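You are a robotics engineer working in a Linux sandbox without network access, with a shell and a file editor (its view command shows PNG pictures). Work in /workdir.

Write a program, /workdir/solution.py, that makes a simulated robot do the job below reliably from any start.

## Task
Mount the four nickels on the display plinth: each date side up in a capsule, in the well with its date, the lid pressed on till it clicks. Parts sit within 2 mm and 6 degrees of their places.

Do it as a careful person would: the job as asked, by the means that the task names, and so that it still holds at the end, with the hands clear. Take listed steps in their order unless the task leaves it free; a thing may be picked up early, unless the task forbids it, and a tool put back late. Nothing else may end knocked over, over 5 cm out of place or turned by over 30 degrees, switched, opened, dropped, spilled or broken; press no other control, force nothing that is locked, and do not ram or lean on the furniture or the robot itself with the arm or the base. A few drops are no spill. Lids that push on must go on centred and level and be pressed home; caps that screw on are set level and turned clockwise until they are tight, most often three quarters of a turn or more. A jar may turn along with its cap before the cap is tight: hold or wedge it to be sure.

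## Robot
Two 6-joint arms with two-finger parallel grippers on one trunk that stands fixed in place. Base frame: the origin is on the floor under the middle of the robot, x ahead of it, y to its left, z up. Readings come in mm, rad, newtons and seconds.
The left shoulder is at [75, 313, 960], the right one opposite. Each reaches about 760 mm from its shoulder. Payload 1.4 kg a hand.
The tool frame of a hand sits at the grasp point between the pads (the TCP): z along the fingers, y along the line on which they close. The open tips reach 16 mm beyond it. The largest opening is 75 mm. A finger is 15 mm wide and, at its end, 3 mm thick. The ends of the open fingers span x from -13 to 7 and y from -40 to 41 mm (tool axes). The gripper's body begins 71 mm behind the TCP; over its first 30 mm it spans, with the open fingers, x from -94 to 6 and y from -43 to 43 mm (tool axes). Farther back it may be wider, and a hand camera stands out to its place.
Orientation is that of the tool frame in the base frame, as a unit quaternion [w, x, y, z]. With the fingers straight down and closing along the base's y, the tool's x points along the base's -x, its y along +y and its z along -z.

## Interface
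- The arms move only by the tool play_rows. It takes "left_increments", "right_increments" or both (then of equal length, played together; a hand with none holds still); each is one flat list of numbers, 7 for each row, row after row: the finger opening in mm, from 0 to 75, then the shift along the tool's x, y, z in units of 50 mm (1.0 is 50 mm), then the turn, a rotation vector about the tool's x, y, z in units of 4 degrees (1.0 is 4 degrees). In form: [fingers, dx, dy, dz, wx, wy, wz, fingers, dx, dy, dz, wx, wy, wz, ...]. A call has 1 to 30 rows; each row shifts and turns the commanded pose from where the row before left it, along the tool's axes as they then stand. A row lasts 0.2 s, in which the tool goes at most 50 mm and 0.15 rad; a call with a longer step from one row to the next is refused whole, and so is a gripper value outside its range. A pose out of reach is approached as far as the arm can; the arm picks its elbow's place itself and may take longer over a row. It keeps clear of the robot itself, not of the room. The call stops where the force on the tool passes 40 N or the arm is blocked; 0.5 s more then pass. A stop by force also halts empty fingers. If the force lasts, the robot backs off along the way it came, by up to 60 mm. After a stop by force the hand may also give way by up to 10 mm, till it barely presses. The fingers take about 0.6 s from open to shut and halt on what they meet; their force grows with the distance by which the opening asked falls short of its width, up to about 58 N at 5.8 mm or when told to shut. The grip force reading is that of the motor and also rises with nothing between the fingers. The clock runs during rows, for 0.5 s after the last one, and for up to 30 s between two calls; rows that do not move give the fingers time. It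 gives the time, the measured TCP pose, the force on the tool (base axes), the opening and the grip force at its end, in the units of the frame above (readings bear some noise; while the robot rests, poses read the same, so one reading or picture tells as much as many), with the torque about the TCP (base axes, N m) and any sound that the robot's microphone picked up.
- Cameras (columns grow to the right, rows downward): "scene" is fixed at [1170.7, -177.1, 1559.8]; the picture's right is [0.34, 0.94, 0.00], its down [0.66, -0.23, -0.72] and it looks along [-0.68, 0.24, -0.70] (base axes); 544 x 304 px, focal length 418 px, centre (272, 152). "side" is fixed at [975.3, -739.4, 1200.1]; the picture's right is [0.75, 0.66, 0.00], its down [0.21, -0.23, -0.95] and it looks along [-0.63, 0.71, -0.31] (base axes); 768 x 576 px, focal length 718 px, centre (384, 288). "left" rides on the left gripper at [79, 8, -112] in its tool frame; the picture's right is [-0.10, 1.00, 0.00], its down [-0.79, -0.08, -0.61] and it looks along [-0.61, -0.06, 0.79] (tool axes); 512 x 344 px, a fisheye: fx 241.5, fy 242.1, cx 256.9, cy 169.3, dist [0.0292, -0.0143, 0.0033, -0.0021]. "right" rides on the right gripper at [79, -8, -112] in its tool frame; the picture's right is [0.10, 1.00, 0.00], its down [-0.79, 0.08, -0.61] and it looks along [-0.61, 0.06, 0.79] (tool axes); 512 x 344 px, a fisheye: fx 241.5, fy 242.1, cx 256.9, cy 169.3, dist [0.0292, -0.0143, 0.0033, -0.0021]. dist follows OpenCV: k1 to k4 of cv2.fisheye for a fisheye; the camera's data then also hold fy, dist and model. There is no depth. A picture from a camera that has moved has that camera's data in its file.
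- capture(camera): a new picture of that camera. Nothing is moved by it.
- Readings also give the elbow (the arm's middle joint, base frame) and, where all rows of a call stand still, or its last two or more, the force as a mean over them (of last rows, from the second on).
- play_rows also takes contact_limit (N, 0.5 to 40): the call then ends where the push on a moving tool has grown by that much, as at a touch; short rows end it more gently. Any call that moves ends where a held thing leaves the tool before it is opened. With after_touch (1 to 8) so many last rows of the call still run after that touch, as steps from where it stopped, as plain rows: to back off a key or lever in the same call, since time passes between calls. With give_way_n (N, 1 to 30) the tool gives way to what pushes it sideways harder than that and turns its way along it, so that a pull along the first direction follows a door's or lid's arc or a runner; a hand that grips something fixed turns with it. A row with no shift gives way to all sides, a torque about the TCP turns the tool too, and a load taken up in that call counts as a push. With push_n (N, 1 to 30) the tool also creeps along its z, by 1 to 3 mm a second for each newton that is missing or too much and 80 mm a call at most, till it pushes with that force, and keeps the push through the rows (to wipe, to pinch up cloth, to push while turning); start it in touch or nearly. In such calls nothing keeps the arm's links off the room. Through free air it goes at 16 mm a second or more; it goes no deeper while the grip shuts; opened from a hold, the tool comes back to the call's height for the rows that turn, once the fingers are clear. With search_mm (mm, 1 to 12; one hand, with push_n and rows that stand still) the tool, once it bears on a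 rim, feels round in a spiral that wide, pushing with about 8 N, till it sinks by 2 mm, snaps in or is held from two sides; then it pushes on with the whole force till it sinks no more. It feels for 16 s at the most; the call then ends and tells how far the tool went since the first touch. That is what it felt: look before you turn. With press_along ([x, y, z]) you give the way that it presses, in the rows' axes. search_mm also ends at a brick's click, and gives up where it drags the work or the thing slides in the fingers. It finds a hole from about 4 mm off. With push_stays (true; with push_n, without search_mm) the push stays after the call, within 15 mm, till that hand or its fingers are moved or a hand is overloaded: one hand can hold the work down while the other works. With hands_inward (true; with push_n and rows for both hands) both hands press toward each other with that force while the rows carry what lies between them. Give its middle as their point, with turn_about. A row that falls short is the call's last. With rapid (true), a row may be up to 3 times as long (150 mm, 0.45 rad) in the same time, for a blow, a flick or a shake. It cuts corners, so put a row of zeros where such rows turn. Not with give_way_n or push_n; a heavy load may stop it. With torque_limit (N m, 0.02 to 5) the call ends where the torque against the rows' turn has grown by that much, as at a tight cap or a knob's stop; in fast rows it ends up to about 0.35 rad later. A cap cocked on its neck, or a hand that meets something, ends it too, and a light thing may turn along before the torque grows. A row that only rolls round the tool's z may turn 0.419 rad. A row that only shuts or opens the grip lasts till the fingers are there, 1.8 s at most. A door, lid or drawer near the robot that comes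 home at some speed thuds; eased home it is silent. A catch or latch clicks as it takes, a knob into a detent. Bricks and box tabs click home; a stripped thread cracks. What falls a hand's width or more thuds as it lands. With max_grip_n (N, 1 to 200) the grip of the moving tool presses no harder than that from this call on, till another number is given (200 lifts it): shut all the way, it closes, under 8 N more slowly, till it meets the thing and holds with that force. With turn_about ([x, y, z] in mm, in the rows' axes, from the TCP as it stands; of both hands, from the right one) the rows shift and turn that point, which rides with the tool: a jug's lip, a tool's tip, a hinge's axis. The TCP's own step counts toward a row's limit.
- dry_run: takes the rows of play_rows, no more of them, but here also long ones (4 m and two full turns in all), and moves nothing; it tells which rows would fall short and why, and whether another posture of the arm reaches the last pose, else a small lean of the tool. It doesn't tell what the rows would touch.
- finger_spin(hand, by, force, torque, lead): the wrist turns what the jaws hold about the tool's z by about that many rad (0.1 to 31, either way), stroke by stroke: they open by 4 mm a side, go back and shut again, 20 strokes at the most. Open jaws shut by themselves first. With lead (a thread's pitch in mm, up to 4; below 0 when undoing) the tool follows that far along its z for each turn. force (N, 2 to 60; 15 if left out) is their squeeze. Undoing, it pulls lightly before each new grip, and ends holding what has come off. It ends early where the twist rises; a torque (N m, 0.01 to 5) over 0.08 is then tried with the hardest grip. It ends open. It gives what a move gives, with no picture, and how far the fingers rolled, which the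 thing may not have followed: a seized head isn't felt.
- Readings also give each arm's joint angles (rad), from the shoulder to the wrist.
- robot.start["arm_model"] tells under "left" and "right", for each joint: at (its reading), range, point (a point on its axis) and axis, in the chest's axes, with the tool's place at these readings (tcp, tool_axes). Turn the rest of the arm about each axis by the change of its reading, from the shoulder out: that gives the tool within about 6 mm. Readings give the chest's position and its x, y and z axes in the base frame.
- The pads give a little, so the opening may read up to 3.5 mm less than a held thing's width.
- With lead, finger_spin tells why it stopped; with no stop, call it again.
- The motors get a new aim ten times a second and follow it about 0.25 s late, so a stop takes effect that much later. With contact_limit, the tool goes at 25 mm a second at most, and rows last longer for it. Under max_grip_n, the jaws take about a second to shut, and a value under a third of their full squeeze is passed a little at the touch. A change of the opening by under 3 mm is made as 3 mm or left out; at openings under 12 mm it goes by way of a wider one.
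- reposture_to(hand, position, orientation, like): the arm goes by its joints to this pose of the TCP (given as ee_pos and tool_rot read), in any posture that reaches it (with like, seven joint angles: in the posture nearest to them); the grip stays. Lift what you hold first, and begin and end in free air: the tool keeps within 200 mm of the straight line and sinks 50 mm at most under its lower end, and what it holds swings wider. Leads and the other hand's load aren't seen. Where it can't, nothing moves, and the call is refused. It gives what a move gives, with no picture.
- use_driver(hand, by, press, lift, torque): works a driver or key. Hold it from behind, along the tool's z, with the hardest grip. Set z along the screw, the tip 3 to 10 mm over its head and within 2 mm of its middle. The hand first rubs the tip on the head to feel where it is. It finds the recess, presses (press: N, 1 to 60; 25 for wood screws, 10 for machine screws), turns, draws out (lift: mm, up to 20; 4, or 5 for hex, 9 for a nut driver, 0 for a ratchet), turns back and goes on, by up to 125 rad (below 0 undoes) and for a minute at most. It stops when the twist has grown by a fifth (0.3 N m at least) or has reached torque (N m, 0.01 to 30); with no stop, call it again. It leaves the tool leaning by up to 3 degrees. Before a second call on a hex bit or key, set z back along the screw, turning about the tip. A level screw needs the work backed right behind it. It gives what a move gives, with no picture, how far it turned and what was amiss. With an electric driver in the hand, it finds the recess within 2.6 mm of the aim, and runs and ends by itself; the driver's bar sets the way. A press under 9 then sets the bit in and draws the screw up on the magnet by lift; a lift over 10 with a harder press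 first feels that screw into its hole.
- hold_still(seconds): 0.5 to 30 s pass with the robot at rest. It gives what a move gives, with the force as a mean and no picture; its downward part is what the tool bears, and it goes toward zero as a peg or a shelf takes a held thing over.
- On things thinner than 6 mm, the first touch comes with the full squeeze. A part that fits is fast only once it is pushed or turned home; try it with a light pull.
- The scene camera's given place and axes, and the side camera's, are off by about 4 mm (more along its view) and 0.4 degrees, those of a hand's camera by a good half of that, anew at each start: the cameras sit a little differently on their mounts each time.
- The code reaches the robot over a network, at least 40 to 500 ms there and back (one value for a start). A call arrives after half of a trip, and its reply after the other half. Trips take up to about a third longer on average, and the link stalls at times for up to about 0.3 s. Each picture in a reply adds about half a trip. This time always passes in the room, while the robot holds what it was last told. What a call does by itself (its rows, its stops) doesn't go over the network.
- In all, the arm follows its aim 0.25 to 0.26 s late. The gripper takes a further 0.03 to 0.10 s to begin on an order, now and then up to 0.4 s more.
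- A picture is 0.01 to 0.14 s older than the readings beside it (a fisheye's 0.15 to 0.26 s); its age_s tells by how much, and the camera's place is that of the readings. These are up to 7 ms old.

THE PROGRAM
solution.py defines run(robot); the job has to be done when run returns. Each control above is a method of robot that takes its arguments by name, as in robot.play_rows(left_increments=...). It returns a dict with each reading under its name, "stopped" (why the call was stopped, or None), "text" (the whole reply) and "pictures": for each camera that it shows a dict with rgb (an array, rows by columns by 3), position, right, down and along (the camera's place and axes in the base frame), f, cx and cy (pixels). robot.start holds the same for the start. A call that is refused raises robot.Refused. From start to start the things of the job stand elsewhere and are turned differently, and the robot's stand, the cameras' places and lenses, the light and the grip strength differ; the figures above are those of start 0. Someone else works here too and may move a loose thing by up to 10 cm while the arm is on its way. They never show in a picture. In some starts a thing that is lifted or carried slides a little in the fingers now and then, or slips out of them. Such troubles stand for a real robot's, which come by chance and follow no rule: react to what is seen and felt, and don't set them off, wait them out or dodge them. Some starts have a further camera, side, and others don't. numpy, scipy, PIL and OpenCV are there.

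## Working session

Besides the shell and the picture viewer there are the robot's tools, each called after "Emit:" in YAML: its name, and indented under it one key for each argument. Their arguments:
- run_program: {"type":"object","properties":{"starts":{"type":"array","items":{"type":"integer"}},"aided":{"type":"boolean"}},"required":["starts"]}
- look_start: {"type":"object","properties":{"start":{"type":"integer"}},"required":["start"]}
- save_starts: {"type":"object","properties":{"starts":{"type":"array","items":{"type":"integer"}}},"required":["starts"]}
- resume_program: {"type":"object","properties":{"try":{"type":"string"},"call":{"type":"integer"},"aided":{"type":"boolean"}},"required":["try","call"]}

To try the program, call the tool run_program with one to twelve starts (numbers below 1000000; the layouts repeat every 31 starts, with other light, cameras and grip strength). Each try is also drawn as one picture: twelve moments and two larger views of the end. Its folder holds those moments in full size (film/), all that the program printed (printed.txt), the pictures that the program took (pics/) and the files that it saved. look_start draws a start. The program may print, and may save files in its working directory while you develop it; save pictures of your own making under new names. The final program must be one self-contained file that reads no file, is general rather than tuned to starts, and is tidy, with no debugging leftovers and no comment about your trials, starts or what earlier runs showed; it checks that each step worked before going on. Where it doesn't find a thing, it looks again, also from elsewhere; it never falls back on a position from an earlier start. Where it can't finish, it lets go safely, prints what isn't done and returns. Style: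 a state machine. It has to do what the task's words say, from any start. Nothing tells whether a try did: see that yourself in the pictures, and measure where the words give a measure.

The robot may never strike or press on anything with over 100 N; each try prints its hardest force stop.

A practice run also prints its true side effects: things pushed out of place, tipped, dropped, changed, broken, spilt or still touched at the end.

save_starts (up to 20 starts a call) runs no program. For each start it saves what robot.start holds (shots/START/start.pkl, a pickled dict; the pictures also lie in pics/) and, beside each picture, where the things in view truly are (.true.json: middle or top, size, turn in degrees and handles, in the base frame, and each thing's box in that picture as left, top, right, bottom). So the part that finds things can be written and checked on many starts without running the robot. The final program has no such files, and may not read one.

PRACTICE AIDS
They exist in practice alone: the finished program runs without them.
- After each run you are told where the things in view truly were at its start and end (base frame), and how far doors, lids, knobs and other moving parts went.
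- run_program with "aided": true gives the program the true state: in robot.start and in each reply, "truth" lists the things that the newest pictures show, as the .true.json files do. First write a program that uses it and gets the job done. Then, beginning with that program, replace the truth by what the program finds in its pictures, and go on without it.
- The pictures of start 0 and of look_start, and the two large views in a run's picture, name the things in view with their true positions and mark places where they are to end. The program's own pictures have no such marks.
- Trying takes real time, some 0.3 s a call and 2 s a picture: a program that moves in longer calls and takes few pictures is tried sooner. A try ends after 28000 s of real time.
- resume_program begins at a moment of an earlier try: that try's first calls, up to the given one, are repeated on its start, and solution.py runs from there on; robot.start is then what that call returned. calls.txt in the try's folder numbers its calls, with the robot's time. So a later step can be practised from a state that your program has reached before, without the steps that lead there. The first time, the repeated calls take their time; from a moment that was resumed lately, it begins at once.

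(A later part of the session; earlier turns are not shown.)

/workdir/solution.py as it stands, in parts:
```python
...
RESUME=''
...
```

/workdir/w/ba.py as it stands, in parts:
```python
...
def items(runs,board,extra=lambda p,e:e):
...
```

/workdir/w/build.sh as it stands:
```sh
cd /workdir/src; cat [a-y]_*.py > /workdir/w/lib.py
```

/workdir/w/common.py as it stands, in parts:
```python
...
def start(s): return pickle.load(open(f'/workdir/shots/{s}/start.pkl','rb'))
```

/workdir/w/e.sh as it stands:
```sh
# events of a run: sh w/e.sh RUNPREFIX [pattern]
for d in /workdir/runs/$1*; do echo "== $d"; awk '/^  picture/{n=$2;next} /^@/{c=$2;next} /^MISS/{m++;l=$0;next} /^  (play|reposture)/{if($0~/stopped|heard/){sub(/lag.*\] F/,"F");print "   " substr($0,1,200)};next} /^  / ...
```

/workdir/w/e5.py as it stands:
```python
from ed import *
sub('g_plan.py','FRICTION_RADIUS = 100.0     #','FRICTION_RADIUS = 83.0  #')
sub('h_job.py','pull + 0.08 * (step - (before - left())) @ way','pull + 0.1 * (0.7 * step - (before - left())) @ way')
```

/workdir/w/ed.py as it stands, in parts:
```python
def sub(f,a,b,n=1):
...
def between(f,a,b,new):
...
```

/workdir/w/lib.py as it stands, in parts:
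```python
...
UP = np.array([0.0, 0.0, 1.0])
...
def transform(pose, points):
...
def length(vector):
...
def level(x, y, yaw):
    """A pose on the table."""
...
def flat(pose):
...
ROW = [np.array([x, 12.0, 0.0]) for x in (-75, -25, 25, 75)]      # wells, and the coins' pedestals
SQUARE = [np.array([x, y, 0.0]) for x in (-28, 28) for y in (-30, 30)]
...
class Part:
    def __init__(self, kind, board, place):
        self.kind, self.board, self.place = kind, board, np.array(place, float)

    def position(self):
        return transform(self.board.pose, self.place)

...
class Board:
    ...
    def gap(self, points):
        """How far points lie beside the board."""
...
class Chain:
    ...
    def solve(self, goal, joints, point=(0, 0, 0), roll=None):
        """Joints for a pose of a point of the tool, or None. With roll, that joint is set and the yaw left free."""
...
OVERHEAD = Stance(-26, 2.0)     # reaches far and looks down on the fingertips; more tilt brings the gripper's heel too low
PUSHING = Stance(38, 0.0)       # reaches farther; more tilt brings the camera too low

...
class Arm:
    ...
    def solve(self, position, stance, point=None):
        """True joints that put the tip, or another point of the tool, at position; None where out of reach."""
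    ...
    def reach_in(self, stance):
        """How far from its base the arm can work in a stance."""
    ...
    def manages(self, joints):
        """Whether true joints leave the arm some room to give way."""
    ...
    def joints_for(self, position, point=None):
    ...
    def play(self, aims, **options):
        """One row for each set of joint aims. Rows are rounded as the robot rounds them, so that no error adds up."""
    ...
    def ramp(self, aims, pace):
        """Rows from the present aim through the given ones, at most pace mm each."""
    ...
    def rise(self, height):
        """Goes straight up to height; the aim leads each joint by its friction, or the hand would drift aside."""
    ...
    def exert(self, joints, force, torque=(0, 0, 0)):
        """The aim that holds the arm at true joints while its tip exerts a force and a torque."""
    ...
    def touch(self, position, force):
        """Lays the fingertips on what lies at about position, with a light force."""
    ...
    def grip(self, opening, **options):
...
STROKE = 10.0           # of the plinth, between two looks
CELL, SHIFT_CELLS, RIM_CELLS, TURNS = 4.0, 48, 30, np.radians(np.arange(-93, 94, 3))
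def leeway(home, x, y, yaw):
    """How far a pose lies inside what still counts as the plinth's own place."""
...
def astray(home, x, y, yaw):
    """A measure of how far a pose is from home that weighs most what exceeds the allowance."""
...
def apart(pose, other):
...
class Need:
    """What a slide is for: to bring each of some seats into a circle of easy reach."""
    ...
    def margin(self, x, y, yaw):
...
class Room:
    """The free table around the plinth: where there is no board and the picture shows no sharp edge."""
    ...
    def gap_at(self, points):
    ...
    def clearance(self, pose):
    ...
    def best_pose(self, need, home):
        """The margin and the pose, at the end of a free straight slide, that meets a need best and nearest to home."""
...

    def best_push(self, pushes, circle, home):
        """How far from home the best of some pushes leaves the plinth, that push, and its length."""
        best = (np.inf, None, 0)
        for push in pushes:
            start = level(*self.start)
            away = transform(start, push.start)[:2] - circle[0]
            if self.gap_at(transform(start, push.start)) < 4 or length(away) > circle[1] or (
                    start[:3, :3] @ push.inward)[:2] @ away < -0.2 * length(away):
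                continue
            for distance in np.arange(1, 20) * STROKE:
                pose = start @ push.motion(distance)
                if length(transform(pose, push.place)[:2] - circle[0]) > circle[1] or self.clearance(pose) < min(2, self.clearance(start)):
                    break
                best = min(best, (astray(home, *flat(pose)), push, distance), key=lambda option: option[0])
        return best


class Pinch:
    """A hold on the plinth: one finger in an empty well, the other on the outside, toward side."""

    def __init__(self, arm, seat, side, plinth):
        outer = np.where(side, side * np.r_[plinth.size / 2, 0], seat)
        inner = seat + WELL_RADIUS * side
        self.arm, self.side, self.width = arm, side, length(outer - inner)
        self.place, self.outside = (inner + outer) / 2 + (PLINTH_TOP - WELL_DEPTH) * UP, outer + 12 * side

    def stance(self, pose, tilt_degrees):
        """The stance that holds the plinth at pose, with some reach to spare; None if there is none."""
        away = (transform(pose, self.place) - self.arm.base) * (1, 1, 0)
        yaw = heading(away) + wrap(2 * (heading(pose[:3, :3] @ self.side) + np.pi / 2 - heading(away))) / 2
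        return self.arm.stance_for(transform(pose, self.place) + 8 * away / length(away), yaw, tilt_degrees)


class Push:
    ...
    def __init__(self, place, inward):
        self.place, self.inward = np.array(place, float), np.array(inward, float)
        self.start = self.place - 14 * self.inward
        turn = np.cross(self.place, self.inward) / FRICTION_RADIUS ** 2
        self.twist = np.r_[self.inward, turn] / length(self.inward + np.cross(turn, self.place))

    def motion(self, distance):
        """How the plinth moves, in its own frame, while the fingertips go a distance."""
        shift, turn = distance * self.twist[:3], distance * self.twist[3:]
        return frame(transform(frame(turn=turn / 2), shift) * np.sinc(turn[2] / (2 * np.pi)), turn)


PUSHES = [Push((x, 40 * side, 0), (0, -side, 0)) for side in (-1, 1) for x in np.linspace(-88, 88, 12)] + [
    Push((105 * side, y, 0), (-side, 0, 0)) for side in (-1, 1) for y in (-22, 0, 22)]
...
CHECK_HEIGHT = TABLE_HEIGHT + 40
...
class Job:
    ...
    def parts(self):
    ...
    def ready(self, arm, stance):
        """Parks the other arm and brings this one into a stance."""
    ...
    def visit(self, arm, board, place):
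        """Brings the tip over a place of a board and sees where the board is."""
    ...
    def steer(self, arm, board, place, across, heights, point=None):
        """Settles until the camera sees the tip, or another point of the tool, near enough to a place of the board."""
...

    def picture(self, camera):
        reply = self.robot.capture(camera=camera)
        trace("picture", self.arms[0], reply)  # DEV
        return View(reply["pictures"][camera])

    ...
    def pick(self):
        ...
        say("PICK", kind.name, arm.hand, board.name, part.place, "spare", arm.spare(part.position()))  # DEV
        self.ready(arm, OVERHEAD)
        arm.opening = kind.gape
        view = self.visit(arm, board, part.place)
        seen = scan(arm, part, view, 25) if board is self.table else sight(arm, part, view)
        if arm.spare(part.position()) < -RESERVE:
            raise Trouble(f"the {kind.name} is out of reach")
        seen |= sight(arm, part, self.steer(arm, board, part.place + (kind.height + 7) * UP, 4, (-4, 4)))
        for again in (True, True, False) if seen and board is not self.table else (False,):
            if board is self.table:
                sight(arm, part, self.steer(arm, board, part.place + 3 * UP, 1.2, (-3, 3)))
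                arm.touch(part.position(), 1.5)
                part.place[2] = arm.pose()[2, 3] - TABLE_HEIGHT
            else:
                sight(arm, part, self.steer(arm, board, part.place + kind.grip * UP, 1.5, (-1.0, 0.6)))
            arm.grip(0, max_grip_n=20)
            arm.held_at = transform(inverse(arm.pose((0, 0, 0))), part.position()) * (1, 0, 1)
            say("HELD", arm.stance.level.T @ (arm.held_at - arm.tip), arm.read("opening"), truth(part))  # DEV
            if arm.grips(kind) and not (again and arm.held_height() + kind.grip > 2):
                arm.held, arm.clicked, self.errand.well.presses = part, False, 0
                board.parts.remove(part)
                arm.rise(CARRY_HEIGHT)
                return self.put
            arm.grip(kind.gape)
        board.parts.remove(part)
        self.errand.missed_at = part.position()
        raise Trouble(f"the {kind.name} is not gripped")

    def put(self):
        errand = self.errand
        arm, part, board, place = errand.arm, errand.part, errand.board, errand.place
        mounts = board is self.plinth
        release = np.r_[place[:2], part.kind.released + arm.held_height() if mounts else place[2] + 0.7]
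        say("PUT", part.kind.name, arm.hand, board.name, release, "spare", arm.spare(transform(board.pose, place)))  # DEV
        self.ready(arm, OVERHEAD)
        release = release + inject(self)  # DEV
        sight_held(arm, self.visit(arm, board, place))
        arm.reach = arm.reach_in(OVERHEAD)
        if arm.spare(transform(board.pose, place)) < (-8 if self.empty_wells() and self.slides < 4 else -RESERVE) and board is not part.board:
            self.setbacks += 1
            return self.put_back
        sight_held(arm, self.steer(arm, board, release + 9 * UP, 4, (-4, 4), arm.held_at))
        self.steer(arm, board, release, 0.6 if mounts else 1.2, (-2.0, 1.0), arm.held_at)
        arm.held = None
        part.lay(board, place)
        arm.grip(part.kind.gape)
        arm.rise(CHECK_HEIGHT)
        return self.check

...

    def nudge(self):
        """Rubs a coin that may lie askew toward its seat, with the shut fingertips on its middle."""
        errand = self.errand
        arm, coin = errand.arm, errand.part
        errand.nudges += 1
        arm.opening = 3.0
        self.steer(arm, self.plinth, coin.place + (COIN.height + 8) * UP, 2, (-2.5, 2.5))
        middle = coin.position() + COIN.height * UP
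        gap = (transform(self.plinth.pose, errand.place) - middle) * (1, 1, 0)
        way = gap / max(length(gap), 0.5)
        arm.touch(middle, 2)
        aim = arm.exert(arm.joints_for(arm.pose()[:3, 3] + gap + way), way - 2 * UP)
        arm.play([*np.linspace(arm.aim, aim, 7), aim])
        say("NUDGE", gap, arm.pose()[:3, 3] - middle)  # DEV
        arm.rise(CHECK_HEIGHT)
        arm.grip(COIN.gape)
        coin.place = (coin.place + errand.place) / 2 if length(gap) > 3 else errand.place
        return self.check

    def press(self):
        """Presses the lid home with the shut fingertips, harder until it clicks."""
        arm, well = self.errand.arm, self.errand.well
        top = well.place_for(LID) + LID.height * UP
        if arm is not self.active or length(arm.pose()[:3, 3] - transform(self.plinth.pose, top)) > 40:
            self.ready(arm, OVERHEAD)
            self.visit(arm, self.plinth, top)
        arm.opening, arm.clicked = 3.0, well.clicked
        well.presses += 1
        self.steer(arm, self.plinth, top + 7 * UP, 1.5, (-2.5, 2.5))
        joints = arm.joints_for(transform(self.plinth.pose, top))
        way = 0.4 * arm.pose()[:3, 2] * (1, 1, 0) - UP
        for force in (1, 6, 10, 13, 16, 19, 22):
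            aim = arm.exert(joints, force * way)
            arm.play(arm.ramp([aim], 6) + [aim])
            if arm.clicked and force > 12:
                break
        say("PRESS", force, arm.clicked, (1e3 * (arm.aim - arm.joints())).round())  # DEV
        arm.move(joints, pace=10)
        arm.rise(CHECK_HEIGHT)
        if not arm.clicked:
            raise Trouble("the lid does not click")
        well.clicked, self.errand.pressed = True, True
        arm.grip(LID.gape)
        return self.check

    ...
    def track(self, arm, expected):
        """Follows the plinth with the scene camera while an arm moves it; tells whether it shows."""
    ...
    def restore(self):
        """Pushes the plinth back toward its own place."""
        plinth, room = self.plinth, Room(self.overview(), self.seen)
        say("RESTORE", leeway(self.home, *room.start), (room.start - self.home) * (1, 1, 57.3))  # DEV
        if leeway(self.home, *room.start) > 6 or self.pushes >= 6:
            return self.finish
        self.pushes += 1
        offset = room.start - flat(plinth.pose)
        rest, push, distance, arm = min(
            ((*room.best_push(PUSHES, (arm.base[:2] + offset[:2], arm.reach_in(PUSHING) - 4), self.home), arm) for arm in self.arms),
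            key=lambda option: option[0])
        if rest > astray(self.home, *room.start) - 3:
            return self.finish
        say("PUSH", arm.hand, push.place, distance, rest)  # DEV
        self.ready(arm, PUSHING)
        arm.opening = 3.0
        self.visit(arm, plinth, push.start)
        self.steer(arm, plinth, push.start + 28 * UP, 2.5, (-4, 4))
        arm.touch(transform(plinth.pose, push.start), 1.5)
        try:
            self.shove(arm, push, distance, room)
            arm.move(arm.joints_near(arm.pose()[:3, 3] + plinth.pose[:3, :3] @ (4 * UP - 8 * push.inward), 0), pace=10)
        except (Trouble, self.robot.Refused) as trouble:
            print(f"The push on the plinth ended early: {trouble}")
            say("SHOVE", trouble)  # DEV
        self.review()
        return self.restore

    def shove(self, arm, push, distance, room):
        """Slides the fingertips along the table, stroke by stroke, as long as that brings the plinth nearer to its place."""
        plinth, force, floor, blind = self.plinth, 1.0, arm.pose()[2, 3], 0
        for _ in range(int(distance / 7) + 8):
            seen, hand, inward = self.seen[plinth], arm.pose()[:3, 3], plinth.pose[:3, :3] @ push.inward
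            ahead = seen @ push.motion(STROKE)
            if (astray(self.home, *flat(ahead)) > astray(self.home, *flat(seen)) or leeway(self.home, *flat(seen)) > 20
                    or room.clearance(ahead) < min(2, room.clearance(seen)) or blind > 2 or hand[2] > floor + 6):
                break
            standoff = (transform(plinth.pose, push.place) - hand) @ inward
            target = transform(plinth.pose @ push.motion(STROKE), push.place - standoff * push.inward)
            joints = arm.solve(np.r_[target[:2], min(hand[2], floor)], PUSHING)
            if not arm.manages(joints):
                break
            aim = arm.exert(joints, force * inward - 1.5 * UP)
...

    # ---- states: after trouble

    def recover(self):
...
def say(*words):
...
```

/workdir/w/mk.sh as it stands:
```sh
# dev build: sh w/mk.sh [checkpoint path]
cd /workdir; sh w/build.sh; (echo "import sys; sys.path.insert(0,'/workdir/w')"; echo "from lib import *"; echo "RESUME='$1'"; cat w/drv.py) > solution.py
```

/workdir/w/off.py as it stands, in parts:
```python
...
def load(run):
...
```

```bash
cd /workdir; python w/mv.py 035_start222 plinth | awk 'NR<4||NR>12' | tail -22; sh w/e.sh 035_start247 "SHOVE\|PUSH" | cut -c1-170 | head -12; sh w/e.sh 035_start235 "SHOVE\|PUSH" | cut -c1-170 | head -14;  sh w/e.sh 035_start325 "SHOVE\|PUSH" | cut -c1-170 | tail -16
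```

```text
0 11.0 display plinth 634 153 769 24 0
13 80.4 display plinth 632 152 769 29 0
14 81.7 display plinth 631 148 769 34 0
145 872.6 display plinth 580 56 769 61 0
146 873.9 display plinth 585 53 769 58 0
147 875.1 display plinth 590 50 769 54 0
148 876.5 display plinth 595 46 769 50 0
149 877.7 display plinth 599 43 769 47 0
157 912.7 display plinth 601 44 769 46 0
160 916.5 display plinth 608 49 769 46 0
161 917.8 display plinth 615 53 769 46 0
162 919.1 display plinth 625 58 769 47 0
== /workdir/runs/035_start247
@589/182 PUSH right [-56. 40. 0.] 90.0 119.66
@589/186 SHOVE 1.0 22.39 6.51 [0. -0.02 -0. ] model [4.03 1.68 2.84] 0 z 1.45 [-3. 22. -4. -23. -8. -2.] (3 [-0.3 -0.76 0.24])
@589/187 SHOVE 1.42 16.13 7.59 [0.01 0.03 0.02] model [4.69 1.97 3.31] 0 z 1.63 [-2. 22. -17. -20. -8. -0.]
@589/188 SHOVE 1.71 8.58 0.6 [0.18 0.08 0.17] model [0.37 0.15 0.26] 0 z 1.97 [2. 32. -27. -55. -7. 2.]
@589/189 SHOVE 2.84 8.72 4.78 [2.25 0.8 1.87] model [2.96 1.22 2.08] 0 z 2.68 [1. 19. -23. -80. -10. 2.]
@589/190 SHOVE 3.46 7.95 7.16 [4.09 1.92 3.47] model [4.38 1.96 3.12] 0 z 2.96 [1. 12. -21. -89. -17. 3.]
@589/191 SHOVE 3.8 7.61 10.05 [5.82 2.87 5.08] model [6. 3.07 4.38] 0 z 3.82 [4. 10. -22. -84. -18. 5.]
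@589/192 SHOVE 3.8 7.5 9.87 [5.37 3.05 4.69] model [5.69 3.38 4.3 ] 0 z 3.59 [5. 15. -33. -72. -24. 8.]
@589/193 SHOVE 3.81 7.26 20.01 [9.2 6.29 8.78] model [10.9 7.82 8.73] 0 z 10.35 [7. 14. -20. -46. -23. 5.]
@624/195 PUSH right [105. 22. 0.] 100.0 113.22
@624/199 SHOVE 1.0 16.0 2.2 [0. -0. -0.] model [1.24 -1.53 0.5 ] 0 z -0.72 [-22. 23. 19. -19. 32. -12.] (2 [1.05 -0.22 0.74])
== /workdir/runs/035_start235
@531/171 PUSH right [8. 40. 0.] 80.0 -1.8
@531/175 SHOVE 1.0 22.76 0.5 [-0.08 0.2 0.04] model [0.45 0.19 -0.05] 0 z 1.28 [-4. 30. -6. -50. -1. -3.] (2 [1.88 0.05 -0.22])
@531/176 SHOVE 2.14 22.27 16.22 [0.04 0.01 0.03] model [14.83 6.13 -1.49] 0 z 7.09 [-4. 16. -8. -21. 2. -3.]
@553/178 PUSH right [8. 40. 0.] 80.0 -1.79
@553/182 SHOVE 1.0 22.26 4.35 [-0.07 0.15 0.04] model [3.97 1.67 -0.4 ] 0 z 1.11 [-4. 24. -6. -29. -0. -0.] (2 [0.25 0.31 0.43])
@553/183 SHOVE 1.68 17.98 10.82 [-0.03 0.09 -0. ] model [9.89 4.12 -1. ] 0 z 1.73 [-2. 15. -13. -16. 1. -0.]
@553/184 SHOVE 1.58 7.2 0.53 [0.26 0.29 -0.09] model [0.48 0.2 -0.05] 0 z 1.53 [-3. 33. -25. -53. 1. -0.]
@553/185 SHOVE 2.72 7.67 0.57 [0.09 -0.05 -0.03] model [0.52 0.22 -0.05] 0 z 2.14 [-4. 25. -28. -89. 1. -1.]
@553/186 SHOVE 3.85 7.34 2.95 [2.29 0.79 -0.49] model [2.69 1.13 -0.27] 0 z 2.22 [-3. 14. -27. -112. 4. -3.]
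@553/187 SHOVE 4.69 6.94 17.43 [13.36 4.95 -7.89] model [15.99 6.46 -1.6 ] 0 z 10.06 [-4. 10. -26. -75. 7. -1.]
@580/189 PUSH right [8. 40. 0.] 60.0 -2.02
@580/193 SHOVE 1.0 22.37 7.68 [0.02 0.19 0.1 ] model [7.29 2.17 -0.71] 0 z 4.19 [-3. 29. -8. -15. 4. -3.] (2 [1.06 1. -0.1 ])
@580/194 SHOVE 1.28 14.81 7.17 [-0.08 0.44 -0.01] model [6.8 2.04 -0.66] 0 z 1.48 [-5. 25. -18. -14. 3. -5.]
@461/159 SHOVE 3.58 8.43 10.53 [5.63 0.49 4.67] model [5.78 0.88 4.89] 0 z 0.88 [-18. 10. -20. -65. 35. -9.]
@461/160 SHOVE 3.51 8.46 11.71 [6.32 0.41 5.44] model [6.35 1.37 5.43] 0 z 0.91 [-19. 13. -28. -41. 35. -9.]
@461/161 SHOVE 3.31 8.19 9.37 [4.63 1.01 4.39] model [5.01 1.4 4.35] 0 z 0.88 [-21. 21. -34. -38. 32. -9.]
@461/162 SHOVE 3.38 7.79 12.21 [6.27 2.38 5.27] model [6.39 2.24 5.66] 0 z 1.63 [-20. 18. -26. -35. 35. -8.]
@497/164 PUSH left [72. -40. 0.] 80.0 22.87
@497/168 SHOVE 1.0 18.85 7.15 [0.18 -0.99 0.29] model [3.67 1.5 3.32] 0 z -0.51 [-6. 30. -2. -29. 11. -4.] (2 [-0.7 1.74 1.79])
@497/169 SHOVE 1.34 11.75 3.47 [-0.39 -0.18 0.52] model [1.79 0.72 1.61] 0 z -0.66 [-13. 35. -16. -37. 16. -6.]
@497/170 SHOVE 2.13 8.56 3.05 [0.81 0.01 1.85] model [1.57 0.64 1.42] 0 z -0.21 [-20. 31. -14. -63. 26. -7.]
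@497/171 SHOVE 2.96 7.99 8.99 [5.67 1.96 2.57] model [4.54 2.07 4.17] 0 z 1.74 [-21. 27. -18. -54. 32. -10.]
@497/172 SHOVE 3.08 7.61 8.69 [4.33 2.13 4.03] model [4.33 2.13 4.03] 1 z 0.2 [-24. 21. -12. -54. 39. -7.]
@497/173 SHOVE 3.24 8.14 8.67 [4.2 2.34 4.02] model [4.2 2.34 4.02] 2 z 0.02 [-25. 21. -13. -50. 46. -8.]
@497/174 SHOVE 3.4 8.2 11.77 [5.51 3.51 5.46] model [5.51 3.51 5.46] 3 z 0.2 [-24. 20. -14. -41. 44. -9.]
@526/176 PUSH left [72. -40. 0.] 40.0 21.73
@526/180 SHOVE 1.0 18.3 11.53 [5.19 3.75 5.35] model [5.19 3.75 5.35] 1 z -0.8 [-4. 33. -8. -9. 11. -3.] (2 [0.04 0.31 2.07])
@526/181 SHOVE 1.0 17.47 0.91 [0.4 0.31 0.42] model [0.4 0.31 0.42] 2 z -0.55 [-17. 41. -6. -52. 16. -3.]
@526/182 SHOVE 2.09 17.49 2.71 [1.18 0.94 1.26] model [1.18 0.94 1.26] 3 z -0.48 [-23. 37. -10. -69. 33. -10.]
```

```bash
cd /workdir; python w/mv.py 035_start222 plinth | head -14;  sh w/e.sh 035_start222 | grep -v "TOW\|SHOVE" | sed -n 1,16p | cut -c1-150; grep -a "surprise.*True" runs/035_start222/out.txt; sh w/e.sh 035_start225 | grep -a -A22 "SPOTS" | cut -c1-150 | head -34
```

```text
0 11.0 display plinth 634 153 769 24 0
13 80.4 display plinth 632 152 769 29 0
14 81.7 display plinth 631 148 769 34 0
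15 83.0 display plinth 628 146 769 38 0
16 84.3 display plinth 625 143 769 43 0
17 85.4 display plinth 622 139 769 47 0
18 86.5 display plinth 619 137 769 52 0
19 87.8 display plinth 615 136 769 56 0
20 89.1 display plinth 610 134 769 61 0
21 90.4 display plinth 605 131 769 65 0
24 119.4 display plinth 574 58 769 65 0
144 871.3 display plinth 576 58 769 64 0
145 872.6 display plinth 580 56 769 61 0
146 873.9 display plinth 585 53 769 58 0
== /workdir/runs/035_start222
@19/7 DECIDE [581, 588] [64, 26, -14, -55]
@23/8 SLIDE 12.0 [-28. -24. 42.] offset [5.19 -1.32 0.02]
@23/12 PINCH left [-72.95 12. 15.9 ] 64.1 42.0 0.89 61.5 1.53 (4 [-0.79 -0.33 1.27])
@23/22 SLID 12.0 -15.38
@63/25 DECIDE [579, 588] [45, 31, 32, 28]
@70/30 DATES (1, 3, 0, 2) 0.2657001 [0.62 0.93 0.93 0.93] [0.83 1.31 1.32 1.22 1.14 1.12 1.13 1.13]
@70/30 DECIDE [580, 588] [45, 31, 32, 28]
@80/30 PICK capsule left capsule [28. 30. 17.] spare 188.11
@80/33 HELD [0.45 0. -1.42] 30.4 truth coin capsule z 20.0 tilt 0 (8 [-0.52 0.29 -0.57])
@92/33 PUT capsule left plinth [75. 12. 17.88] spare 27.95
@106/37 CHECK capsule True [-0.52 -0.28 -0. ] truth coin capsule z 18.0 tilt 0 [-1.3 0.3] (10 [-0.65 -0.33 0.06])
@106/37 DECIDE [580, 588] [45, 35, 35, 31]
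@107/37 PICK coin left coin [25. 12. 19.] spare 161.61
@107/40 HELD [0.11 0. 1.23] 20.0 truth modern nickel z 20.0 tilt 0 (4 [0.19 0.03 -0.26])
@115/40 PUT coin left plinth [74.48 11.72 23.43] spare 30.72
  surprise [31.7  73.83 -0.36] [-0.93  0.04  0.11] True
@239/80 SPOTS 0.38908684 [497. -48. 16.] [425. -198. 11.] [413. -258. 17.] [476. -12. 7.]
@239/81  scan 0.35 [485. -45. 8.]
@239/81 FOUND [483.72 -44.88 2.41] truth dark war nickel [494.0, -51.0, 761.0] tilt 0
@239/81 DECIDE [598, 593] [60, 21, 6, 8]
@246/81 PICK coin right table [483.72 -44.88 2.41] spare 98.38
@246/82  scan 0.38 [484.47 -44.13 2.41]
@246/83 TROUBLE pick the hand does not settle (22 [0.52 0.38 4.86])
@270/84 DECIDE [598, 591] [57, 18, 5, 6]
@276/84 PICK coin right table [483.91 -46.56 -1.54] spare 97.12
@276/85  scan 0.47 [481.66 -44.31 -1.54]
@276/86 TROUBLE pick the hand does not settle (6 [0.4 3.89 6.41])
@285/86 DECIDE [598, 590] [56, 17, 5, 7]
@287/86 PICK coin right table [481.44 -44.43 -3.57] spare 97.17
@287/87  scan 0.51 [483.69 -45.18 -3.57]
@287/88 TROUBLE pick the hand does not settle (22 [0.37 -0.23 4.38])
@311/89 DECIDE [598, 590] [56, 18, 5, 6]
@317/89 PICK coin right table [482.26 -44.67 -1.94] spare 96.59
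@317/90  scan 0.48 [480.01 -43.92 -1.94]
@317/92 HELD [-0.99 0. 5.61] 0.0 truth dark war nickel [494.0, -51.0, 761.0] tilt 0 (15 [-0.57 -0.15 3.28])
@317/92 TROUBLE pick the coin is not gripped
@340/93 SPOTS 0.39026296 [506. -48. 13.] [425. -228. 15.] [503. 24. 4.] [521. 189. 9.]
@340/94  scan 0.38 [486.5 -48. 8. ]
@340/94 FOUND [486.23 -47.67 1.71] truth dark war nickel [496.0, -51.0, 761.0] tilt 0
@340/94 DECIDE [598, 591] [59, 20, 5, 8]
@347/94 PICK coin right table [486.23 -47.67 1.71] spare 95.7
@347/95  scan 0.43 [485.48 -42.42 1.71]
@347/97 HELD [-1.84 0. 1.23] 19.8 truth dark war nickel [496.0, -51.0, 761.0] tilt 0 (6 [-0.37 -0.11 0.43])
@358/97 PUT coin right plinth [-25.15 12.28 23.43] spare 18.83
@375/101  floor 1.0 0.34376752 (13 [-0.33 0.13 -0.28])
@375/101 CHECK coin True [-0.01 0.44 0. ] truth dark war nickel z 19.0 tilt 0 [-1.1 0.8]
@375/101 DECIDE [598, 591] [58, 20, 5, 8]
@376/101 PICK lid right lid [-28. 30. 19.] spare 161.8
@376/104 HELD [-1.33 0. 0.32] 34.2 truth capsule lid z 21.0 tilt 0 (4 [-0.57 -0.27 0.36])
@384/104 PUT lid right plinth [-25.35 12.69 20.32] spare 20.29
```

```bash
cd /workdir/w; cat > e6.py <<'E'
from ed import *
g='g_plan.py';f='h_job.py'
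between(g,'    def best_push(self','class Pinch:','''    def pushes_from(self, start, circles):
        """Every free push that an arm can make within its circle of reach: the arm, the push, its length and where it ends."""
        least = min(2, self.clearance(start))
        for push, (arm, (centre, radius)) in itertools.product(PUSHES, circles.items()):
            away = transform(start, push.start)[:2] - centre
            if (self.gap_at(transform(start, push.start)) < 4 or length(away) > radius
                    or (start[:3, :3] @ push.inward)[:2] @ away < -0.2 * length(away)):
                continue
            for distance, motion in push.strokes:
                pose = start @ motion
                if length(transform(pose, push.place)[:2] - centre) > radius or self.clearance(pose) < least:
                    break
                yield arm, push, distance, pose

    def best_push(self, circles, home):
        """The first of the one or two pushes that bring the plinth nearest to home; None if none helps."""
        best = astray(home, *self.start) - 3, None
        for first in self.pushes_from(level(*self.start), circles):
            alone = astray(home, *flat(first[3]))
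            ends = [astray(home, *flat(second[3])) + 15 for second in self.pushes_from(first[3], circles)]
            best = min(best, (min([alone] + ends) + 0.1 * (alone - astray(home, *self.start)), first), key=lambda option: option[0])
        return best[1]


''')
sub(g,'''/ length(self.inward + np.cross(turn, self.place))
''','''/ length(self.inward + np.cross(turn, self.place))
        self.strokes = [(distance, self.motion(distance)) for distance in np.arange(15, 200, 15)]
''')
sub(g,'np.linspace(-88, 88, 12)','np.linspace(-88, 88, 9)')
between(f,'''        rest, push, distance, arm = min(''','''        self.ready(arm, PUSHING)''','''        choice = room.best_push({arm: (arm.base[:2] + offset[:2], arm.reach_in(PUSHING) - 6) for arm in self.arms}, self.home)
        if choice is None:
            return self.finish
        arm, push, distance, goal = choice
        say("PUSH", arm.hand, push.place, distance, (flat(goal) - self.home) * (1, 1, 57.3))  # DEV
''')
sub(f,'self.shove(arm, push, distance, room)','self.shove(arm, push, distance, goal, room)')
between(f,'    def shove(self','    # ---- states: after trouble','''    def shove(self, arm, push, distance, goal, room):
        """Slides the fingertips along the table, stroke by stroke, as long as that brings the plinth nearer to goal."""
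        plinth, force, floor, blind = self.plinth, 1.0, arm.pose()[2, 3], 0
        for _ in range(int(distance / 6) + 8):
            seen, hand, inward = self.seen[plinth], arm.pose()[:3, 3], plinth.pose[:3, :3] @ push.inward
            ahead, lifted = seen @ push.motion(STROKE), hand[2] > floor + 5
            if (apart(ahead, goal) > apart(seen, goal) or leeway(self.home, *flat(seen)) > 20
                    or room.clearance(ahead) < min(2, room.clearance(seen)) or blind > 4 or hand[2] > floor + 13):
                break
            standoff = (transform(plinth.pose, push.place) - hand) @ inward
            target = transform(plinth.pose @ push.motion(0 if lifted else STROKE), push.place - standoff * push.inward)
            joints = arm.solve(np.r_[target[:2], min(hand[2], floor)], PUSHING)
            if not arm.manages(joints):
                break
            aim = arm.exert(joints, (1 if lifted else force) * inward - 2.2 * UP)
            arm.play(arm.ramp([aim], 8) + [aim])
            gone = length((arm.pose()[:3, 3] - hand)[:2])
            blind = 0 if self.track(arm, seen @ push.motion(max(0, gone - max(0, standoff - 10)))) else blind + 1
            say("SHOVE", force, standoff, gone, (flat(self.seen[plinth]) - flat(seen)) * (1, 1, 80), "model", (flat(seen @ push.motion(gone)) - flat(seen)) * (1, 1, 80),  # DEV
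                blind, "z", arm.pose()[2, 3] - 760, (1e3 * (arm.aim - arm.joints())).round())  # DEV
            if not lifted:
                force = np.clip(force + 0.12 * (0.8 * STROKE - gone), 1, 8)

''')
E
python e6.py; sh build.sh; cat > p7.py <<'E'
from off import *
import lib,time
S=pickle.load(open('setups.pkl','rb'))
def one(s):
    arms,Bs,v,poses,off=S[s];P=Bs[0]
    circles=[((a.base+off)[:2],a.reach-4) for a in arms];home=flat(poses[P]);o=f'{s:2} '
    need=Need(ROW,circles)
    if need.margin(*home)>0: return ''
    room=Room(v,poses);m,g=room.best_pose(need,home);o+=f'm{m:.0f} {(g-home)[:2].round()} {np.degrees(g-home)[2]:.0f} lee {leeway(home,*g):.0f}'
    s0=room.start;gap_at=room.gap_at
    room.gap_at=lambda p:room.gap[tuple(np.clip(((p[...,:2]-s0[:2])/CELL).round().astype(int)+room.middle,0,2*room.middle).T)]
    C={a:((a.base+off)[:2],a.reach_in(PUSHING)-6) for a in arms};t=time.time()
    for k in range(5):
        if leeway(home,*g)>6:break
        room.start=g
        b=room.best_push(C,home)
        if b is None: o+=' | stuck';break
        g=flat(b[3]);o+=f' | {b[0].hand[0]} {b[1].place[:2]} {b[2]:.0f} lee {leeway(home,*g):.0f}'
    return o+f' {time.time()-t:.0f}s\n' if '|' in o else ''
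from multiprocessing import Pool
print(''.join(Pool(2).map(one,range(31))))
E
python p7.py
```

```text
 0 m12 [-60.  12.] 39 lee -13 | l [66. 40.] 75 lee 18 0s
 2 m12 [-112.  -16.] -63 lee -63 | r [ 66. -40.] 120 lee -9 | l [-105.  -22.] 75 lee 26 0s
 3 m12 [-44. -16.] -27 lee 3 | r [-88.  40.] 75 lee 27 1s
 5 m12 [-32.   0.] 39 lee -13 | l [66. 40.] 75 lee 22 0s
 8 m6 [-44. -48.] 81 lee -71 | l [88. 40.] 105 lee -22 | l [-105.   22.] 60 lee -8 | stuck 1s
11 m6 [-76.  24.] -12 lee -30 | l [  0. -40.] 75 lee 25 0s
12 m12 [-92. -28.] -48 lee -46 | r [-44.  40.] 90 lee 10 0s
13 m12 [-36.  32.] 45 lee -21 | l [88. 40.] 90 lee 21 0s
14 m7 [-84.   4.] 45 lee -34 | l [-88. -40.] 75 lee -19 | l [105. -22.] 75 lee 31 0s
15 m12 [-88.  -8.] -60 lee -42 | l [ 66. -40.] 120 lee 13 0s
18 m11 [-96. -24.] 12 lee -49 | r [22. 40.] 90 lee 34 0s
20 m12 [-44. -68.] -54 lee -34 | r [-44.  40.] 120 lee 13 1s
21 m12 [-88. -16.] 24 lee -39 | l [-66. -40.] 30 lee -34 | l [105. -22.] 90 lee 41 1s
23 m12 [-52.   8.] 33 lee -4 | l [-88. -40.] 90 lee 22 0s
28 m12 [ -96. -156.] -3 lee -133 | r [105.   0.] 150 lee -23 | r [ 22. -40.] 75 lee 28 0s
30 m10 [-88.   0.] -87 lee -80 | r [-88.  40.] 90 lee -37 | r [-44.  40.] 30 lee -26 | l [ 88. -40.] 120 lee -4 | r [105.  22.] 60 lee 40 1s
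```

```bash
cd /workdir/w; cp lib.py lib0.py; for v in "s/-0.2 \* length(away)/-0.6 * length(away)/" "s/np.linspace(-88, 88, 9)/np.linspace(-94, 94, 9)/" "s/Stance(38, 0.0)/Stance(41, 0.0)/"; do sed "$v" lib0.py > lib.py; python p7.py | grep "^ 8\|^30\|stuck"; done; rm lib0.py; sh build.sh
```

```text
 8 m6 [-44. -48.] 81 lee -71 | l [66. 40.] 105 lee -23 | r [-105.   22.] 30 lee -16 | r [-88. -40.] 120 lee 40 1s
30 m10 [-88.   0.] -87 lee -80 | r [-88.  40.] 90 lee -37 | r [-22.  40.] 45 lee -27 | l [ 88. -40.] 150 lee 9 1s
 8 m6 [-44. -48.] 81 lee -71 | l [94. 40.] 105 lee -22 | l [-105.   22.] 60 lee -9 | stuck 1s
30 m10 [-88.   0.] -87 lee -80 | r [-94.  40.] 90 lee -38 | r [-23.5  40. ] 45 lee -26 | l [ 94. -40.] 150 lee 8 1s
 8 m6 [-44. -48.] 81 lee -71 | r [-105.   22.] 45 lee -61 | l [88. 40.] 120 lee -5 | l [-105.   22.] 30 lee 2 | stuck 1s
30 m10 [-88.   0.] -87 lee -80 | r [-88.  40.] 105 lee -30 | r [-22.  40.] 45 lee -20 | l [ 66. -40.] 120 lee 11 1s
```

```bash
cd /workdir/w; cat > e7.py <<'E'
from ed import *
g='g_plan.py';f='h_job.py'
between(g,'''            away = transform(start, push.start)''','''                continue
            for distance, motion''','''            spot = transform(start, push.start(start, centre))
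            if push.outward(start, centre) < -0.6 or self.gap_at(spot) < 4 or length(spot[:2] - centre) > radius:
''')
sub(g,'''        self.start = self.place - 14 * self.inward
''','')
sub(g,'''    def motion(self''','''    def outward(self, pose, base):
        """How much of the push leads away from an arm's base."""
        away = transform(pose, self.place)[:2] - base[:2]
        return (pose[:3, :3] @ self.inward)[:2] @ away / length(away)

    def start(self, pose, base):
        """Where the fingertips come down; farther off where the fingers will lean over the plinth."""
        return self.place - (14 + 28 * max(0, -self.outward(pose, base))) * self.inward

    def motion(self''')
sub(f,'''        arm.opening = 3.0
        self.visit(arm, plinth, push.start)
        self.steer(arm, plinth, push.start + 28 * UP, 2.5, (-4, 4))
        arm.touch(transform(plinth.pose, push.start), 1.5)
''','''        arm.opening, start = 3.0, push.start(plinth.pose, arm.base)
        self.visit(arm, plinth, start)
        self.steer(arm, plinth, start + 28 * UP, 2.5, (-4, 4))
        arm.touch(transform(plinth.pose, start), 1.5)
''')
between(f,'    def nudge(self):','    def press(self):','''    def nudge(self):
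        """Rubs a coin that may lie askew toward its seat."""
        errand = self.errand
        arm, coin = errand.arm, errand.part
        errand.nudges += 1
        gap = (errand.place - coin.place) * (1, 1, 0)
        self.rub(arm, coin, gap)
        coin.place = (coin.place + errand.place) / 2 if length(gap) > 3 else errand.place
        return self.check

''')
sub(f,'''    def picture(self, camera):''','''    def rub(self, arm, part, shift):
        """Draws a part along by shift, in its board's frame, with the shut fingertips on its middle."""
        board, top = part.board, part.place + part.kind.height * UP
        arm.opening = 3.0
        self.steer(arm, board, top + 8 * UP, 2, (-2.5, 2.5))
        shift = board.pose[:3, :3] @ shift
        way = shift / max(length(shift), 0.5)
        arm.touch(transform(board.pose, top), 2)
        aim = arm.exert(arm.joints_for(arm.pose()[:3, 3] + shift + way), way - 2 * UP)
        arm.play([*np.linspace(arm.aim, aim, 7 + int(length(shift) / 3)), aim])
        say("RUB", shift, arm.pose()[:3, 3] - transform(board.pose, top))  # DEV
        arm.rise(CHECK_HEIGHT)
        arm.grip(part.kind.gape)

    def way_out(self, arm, part):
        """The shortest shift of a stray part that leaves room for the open fingers on both sides of it."""
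        def gaps(points):
            return np.min([board.gap(points) for board in beside]
                          + [np.linalg.norm((points - centre)[..., :2], axis=-1) - radius for centre, radius in discs], 0)

        spot = part.position()
        beside = [board for board in self.boards if board.gap(spot) > 0]
        discs = [(other.position(), other.kind.radius) for other in self.parts() if other is not part]
        discs += [(transform(board.pose, seat), 9) for board in self.boards[1:] for seat in (ROW if board.labels else SQUARE)]
        across = arm.pose()[:3, 1] * (1, 1, 0)
        fingers = np.array([side * (part.kind.gape / 2 + 2) * across + back * np.cross(across, UP)
                            for side in (-1, 1) for back in (-3, 8, 18)])
        shifts = [size * np.array([np.cos(angle), np.sin(angle), 0]) for size in range(0, 40, 6) for angle in np.radians(range(0, 360, 20))]
        least = min(gaps(spot), part.kind.radius) - 1
        free = [shift for shift in shifts if gaps(np.linspace(spot, spot + shift, 8)).min() > least]
        shift = next((shift for shift in free if gaps(spot + shift + fingers).min() > 2), np.zeros(3))
        return shift + 4 * shift / max(length(shift), 1)

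    def picture(self, camera):''')
sub(f,'''        for again in (True, True, False) if seen''','''        if seen and board is self.table and part.rubs < 3 and self.way_out(arm, part).any():
            return self.clear
        for again in (True, True, False) if seen''')
sub(f,'''    def put(self):''','''    def clear(self):
        """Draws a stray part away from what would be in the fingers' way."""
        arm, part = self.errand.arm, self.errand.part
        part.rubs += 1
        shift = self.way_out(arm, part)
        self.rub(arm, part, shift)
        part.place = part.place + 0.7 * shift
        return self.pick

    def put(self):''')
sub('c_things.py','''        self.kind, self.board, self.place = kind, board, np.array(place, float)

    def position''','''        self.kind, self.board, self.place = kind, board, np.array(place, float)
        self.rubs = 0

    def position''')
sub(f,'''arm.held, arm.clicked, self.errand.well.presses = part, False, 0''','''arm.held, arm.clicked, self.errand.well.presses, part.rubs = part, False, 0, 0''')
E
python e7.py; sh build.sh; python lint.py lib.py | tail -1; python p7.py | grep "^ 8\|^30\|stuck"; grep -a "^@" ../runs/035_start225/out.txt | sed -n '/@ 2[2-5]/p' | tr '\n' ' '; grep -a "^@" ../runs/035_start247/out.txt | tail -4
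```

```text
unused ['Fatal', 'Job', 'checkpoint', 'dump', 'recover', 'report', 'residual', 'resume', 'survey']
 8 m6 [-44. -48.] 81 lee -71 | l [88. 40.] 105 lee -22 | l [-105.   22.] 45 lee -12 | r [-88. -40.] 105 lee 37 1s
30 m10 [-88.   0.] -87 lee -80 | r [-88.  40.] 90 lee -37 | r [-22.  40.] 45 lee -27 | l [ 88. -40.] 150 lee 9 1s
@ 23 slide @ 234 put @ 235 recover @ 239 seek @ 246 pick @ 588 check
@ 589 restore
@ 624 restore
@ 667 restore
```

```bash
cd /workdir; cat > w/hook.py <<'E'
MAXT=5
Part.rubs=0
def stop(job,state): return state.__name__=='pick' and job.errand.part.kind is LID
E
sh w/mk.sh /workdir/runs/035_start225/job239.pkl
```

```text
(no output)
```

Emit:
resume_program:
  try: "runs/035_start225"
  call: 239
  aided: true

```text
start 225: the program ran to its end; ended at 836 s after 133 calls; force stops 0; side effects: best is still touched; find plinth is still touched; picture: runs/036_start225/film.png
truly, at the start (base frame, mm): display plinth middle [614.0, 29.0, 769.0], turned 9.0 degrees; coin capsule middle [458.0, 244.0, 780.0], turned -107.0 degrees; old nickel middle [462.0, 25.0, 780.0], turned -120.0 degrees; coin capsule middle [442.0, 190.0, 780.0], turned -107.0 degrees; dark war nickel middle [462.0, -75.0, 780.0], turned -95.0 degrees; coin capsule middle [516.0, 226.0, 780.0], turned -107.0 degrees; shiny nickel middle [462.0, 75.0, 780.0], turned -70.0 degrees; coin capsule middle [499.0, 173.0, 780.0], turned -107.0 degrees; modern nickel middle [462.0, -25.0, 780.0], turned -45.0 degrees; capsule lid middle [513.0, -158.0, 781.0], turned -122.0 degrees; capsule lid middle [483.0, -206.0, 781.0], turned -122.0 degrees; capsule lid middle [564.0, -190.0, 781.0], turned -122.0 degrees; capsule lid middle [534.0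, -238.0, 781.0], turned -122.0 degrees; find board middle [450.0, 0.0, 769.0], turned -90.0 degrees; lid board middle [524.0, -198.0, 771.0], turned -122.0 degrees; capsule board middle [479.0, 208.0, 768.0], turned -107.0 degrees
truly, at the end (base frame, mm): display plinth middle [595.0, -11.0, 769.0], turned 68.0 degrees; coin capsule middle [613.0, 63.0, 778.0], turned -119.0 degrees; old nickel middle [458.0, 25.0, 780.0], turned -121.0 degrees; coin capsule middle [593.0, 17.0, 778.0], turned -113.0 degrees; dark war nickel middle [525.0, -41.0, 761.0], turned -75.0 degrees; coin capsule middle [516.0, 226.0, 780.0], turned -107.0 degrees; shiny nickel middle [593.0, 17.0, 779.0], turned -64.0 degrees; coin capsule middle [574.0, -30.0, 778.0], turned -121.0 degrees; modern nickel middle [613.0, 63.0, 779.0], turned -26.0 degrees; capsule lid middle [513.0, -158.0, 781.0], turned -122.0 degrees; capsule lid middle [483.0, -206.0, 781.0], turned -122.0 degrees; capsule lid middle [564.0, -190.0, 781.0], turned -122.0 degrees; capsule lid middle [534.0, -238.0, 781.0], turned -122.0 degrees; find board middle [444.0, 1.0, 769.0], turned -92.0 degrees; lid board middle [524.0, -198.0, 771.0], turned -122.0 degrees; capsule board middle [479.0, 208.0, 768.0], turned -107.0 degrees
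truly, parts that move: scale tare button slides from 0 (shut) to 2 (open) mm: -0 at the start, -0 to -0 on the way, -0 at the end; coin case lid turns from 0 (shut) to 105 (open) degrees: -0 at the start, -0 to -0 on the way, -0 at the end; scale power button slides from 0 (shut) to 2 (open) mm: -0 at the start, -0 to -0 on the way, -0 at the end
pick the coin is not gripped
pick the hand does not settle
pick the hand does not settle
pick the hand does not settle
pick the coin is not gripped
Not done: well 1 has no capsule.
Not done: well 2 has no coin.
Not done: well 3 has no lid.
Not done: well 4 has no lid.
Not done: the plinth is not back in its place.
```

```bash
cd /workdir; sh w/e.sh 036 | cut -c1-150; python w/mv.py 036 "dark\|find"; sh w/mk.sh /workdir/runs/035_start247/job589.pkl
```

```text
== /workdir/runs/036_start225
@239/0 SPOTS 0.4182002 [500. -48. 16.] [413. -258. 18.] [425. -198. 11.] [476. -12. 7.]
@239/1  scan 0.38 [485. -45. 8.]
@239/1 FOUND [483.54 -44.4 2.86] truth dark war nickel [494.0, -51.0, 761.0] tilt 0
@239/1 DECIDE [598, 594] [61, 22, 6, 8]
@246/1 PICK coin right table [483.54 -44.4 2.86] spare 99.26
@246/2  scan 0.43 [482.79 -45.15 2.86]
@250/4 RUB [16. 0. 0.] [15.9 -3.44 -1.08] (4 [-1.07 0.66 -1.16])
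@256/4 PICK coin right table [493.08 -45.95 -2.09] spare 91.86
@256/5  scan 0.5 [496.83 -43.7 -2.09]
@261/7 RUB [-1.74 9.85 0. ] [-7.58 8.84 -0.67] (6 [0.12 0.99 -0.33])
@268/7 PICK coin right table [497.15 -38.99 -3.66] spare 84.81
@268/8  scan 0.51 [496.4 -38.24 -3.66]
@268/10 HELD [-1.93 0. 4.09] 0.0 truth dark war nickel [507.0, -44.0, 761.0] tilt 0 (10 [-0.98 0.67 3.22])
@268/10 TROUBLE pick the coin is not gripped
@289/12 SPOTS 0.41563278 [521. -42. 13.] [527. -75. 8.] [599. -81. 11.] [566. -87. 9.]
@289/13  scan 0.4 [506. -37.5 8. ]
@289/13 FOUND [505.28 -37.9 3.58] truth dark war nickel [515.0, -43.0, 761.0] tilt 0
@289/13 DECIDE [598, 594] [60, 21, 5, 7]
@293/13 PICK coin right table [505.28 -37.9 3.58] spare 77.26
@293/14  scan 0.4 [507.53 -38.65 3.58]
@297/16 RUB [-9.4 3.42 0. ] [-7.9 -0.05 -3.24] (6 [0.01 -0.46 -0.78])
@305/16 PICK coin right table [500.99 -37.72 2.76] spare 80.86
@305/17  scan 0.5 [504.74 -36.97 2.76]
@305/18 TROUBLE pick the hand does not settle (8 [1.67 2.42 6.84])
@315/18 DECIDE [598, 593] [58, 19, 4, 6]
@317/18 PICK coin right table [506.34 -39.51 1.61] spare 76.19
@317/19  scan 0.49 [504.09 -37.26 1.61]
@317/20 TROUBLE pick the hand does not settle (9 [0.82 1.57 6.92])
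@328/21 DECIDE [598, 593] [58, 20, 4, 6]
@334/21 PICK coin right table [505.08 -38.41 0.77] spare 76.72
@334/22  scan 0.44 [504.33 -37.66 0.77]
@334/23 TROUBLE pick the hand does not settle (22 [-0.19 -0.22 4.14])
@359/23 DECIDE [598, 593] [58, 19, 5, 7]
@361/23 PICK coin right table [505.84 -39.38 2.44] spare 76.55
@361/24  scan 0.48 [503.59 -37.13 2.44]
@361/26 HELD [0.09 0. 3.65] 0.0 truth dark war nickel [513.0, -42.0, 761.0] tilt 0 (6 [-0.69 0.38 2.27])
@361/26 TROUBLE pick the coin is not gripped
```

Emit:
resume_program:
  try: "runs/035_start247"
  call: 589
  aided: true

```text
start 247: the program ran to its end; ended at 1562 s after 133 calls; force stops 0; side effects: none; picture: runs/037_start247/film.png
truly, at the start (base frame, mm): display plinth middle [687.0, -99.0, 769.0], turned -166.0 degrees; coin capsule middle [477.0, 169.0, 780.0], turned -64.0 degrees; old nickel middle [499.0, -14.0, 780.0], turned -123.0 degrees; coin capsule middle [502.0, 118.0, 780.0], turned -64.0 degrees; dark war nickel middle [495.0, -114.0, 780.0], turned -98.0 degrees; coin capsule middle [531.0, 195.0, 780.0], turned -64.0 degrees; shiny nickel middle [502.0, 36.0, 780.0], turned -73.0 degrees; coin capsule middle [555.0, 145.0, 780.0], turned -64.0 degrees; modern nickel middle [497.0, -64.0, 780.0], turned -48.0 degrees; capsule lid middle [568.0, -264.0, 781.0], turned -77.0 degrees; capsule lid middle [580.0, -319.0, 781.0], turned -77.0 degrees; capsule lid middle [626.0, -250.0, 781.0], turned -77.0 degrees; capsule lid middle [639.0, -305.0, 781.0], turned -77.0 degrees; capsule board middle [516.0, 157.0, 768.0], turned -64.0 degrees
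truly, at the end (base frame, mm): display plinth middle [662.0, -95.0, 769.0], turned 180.0 degrees; coin capsule middle [736.0, -107.0, 778.0], turned -23.0 degrees; old nickel middle [736.0, -107.0, 779.0], turned -69.0 degrees; coin capsule middle [587.0, -106.0, 778.0], turned -15.0 degrees; dark war nickel middle [686.0, -107.0, 779.0], turned -30.0 degrees; coin capsule middle [686.0, -107.0, 778.0], turned -25.0 degrees; shiny nickel middle [637.0, -106.0, 779.0], turned -18.0 degrees; coin capsule middle [637.0, -106.0, 778.0], turned -23.0 degrees; modern nickel middle [588.0, -106.0, 779.0], turned 20.0 degrees; capsule lid middle [736.0, -107.0, 781.0], turned 1.0 degrees; capsule lid middle [587.0, -106.0, 781.0], turned 23.0 degrees; capsule lid middle [686.0, -107.0, 781.0], turned 2.0 degrees; capsule lid middle [637.0, -106.0, 781.0], turned 13.0 degrees; capsule board middle [516.0, 157.0, 768.0], turned -64.0 degrees; lid board middle [603.0, -284.0, 771.0], turned -77.0 degrees; find board middle [486.0, -39.0, 769.0], turned -93.0 degrees
truly, parts that move: coin case lid turns from 0 (shut) to 105 (open) degrees: -0 at the start, -0 to -0 on the way, -0 at the end; scale power button slides from 0 (shut) to 2 (open) mm: -0 at the start, -0 to -0 on the way, -0 at the end; scale tare button slides from 0 (shut) to 2 (open) mm: -0 at the start, -0 to -0 on the way, -0 at the end
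All four nickels are mounted.
```

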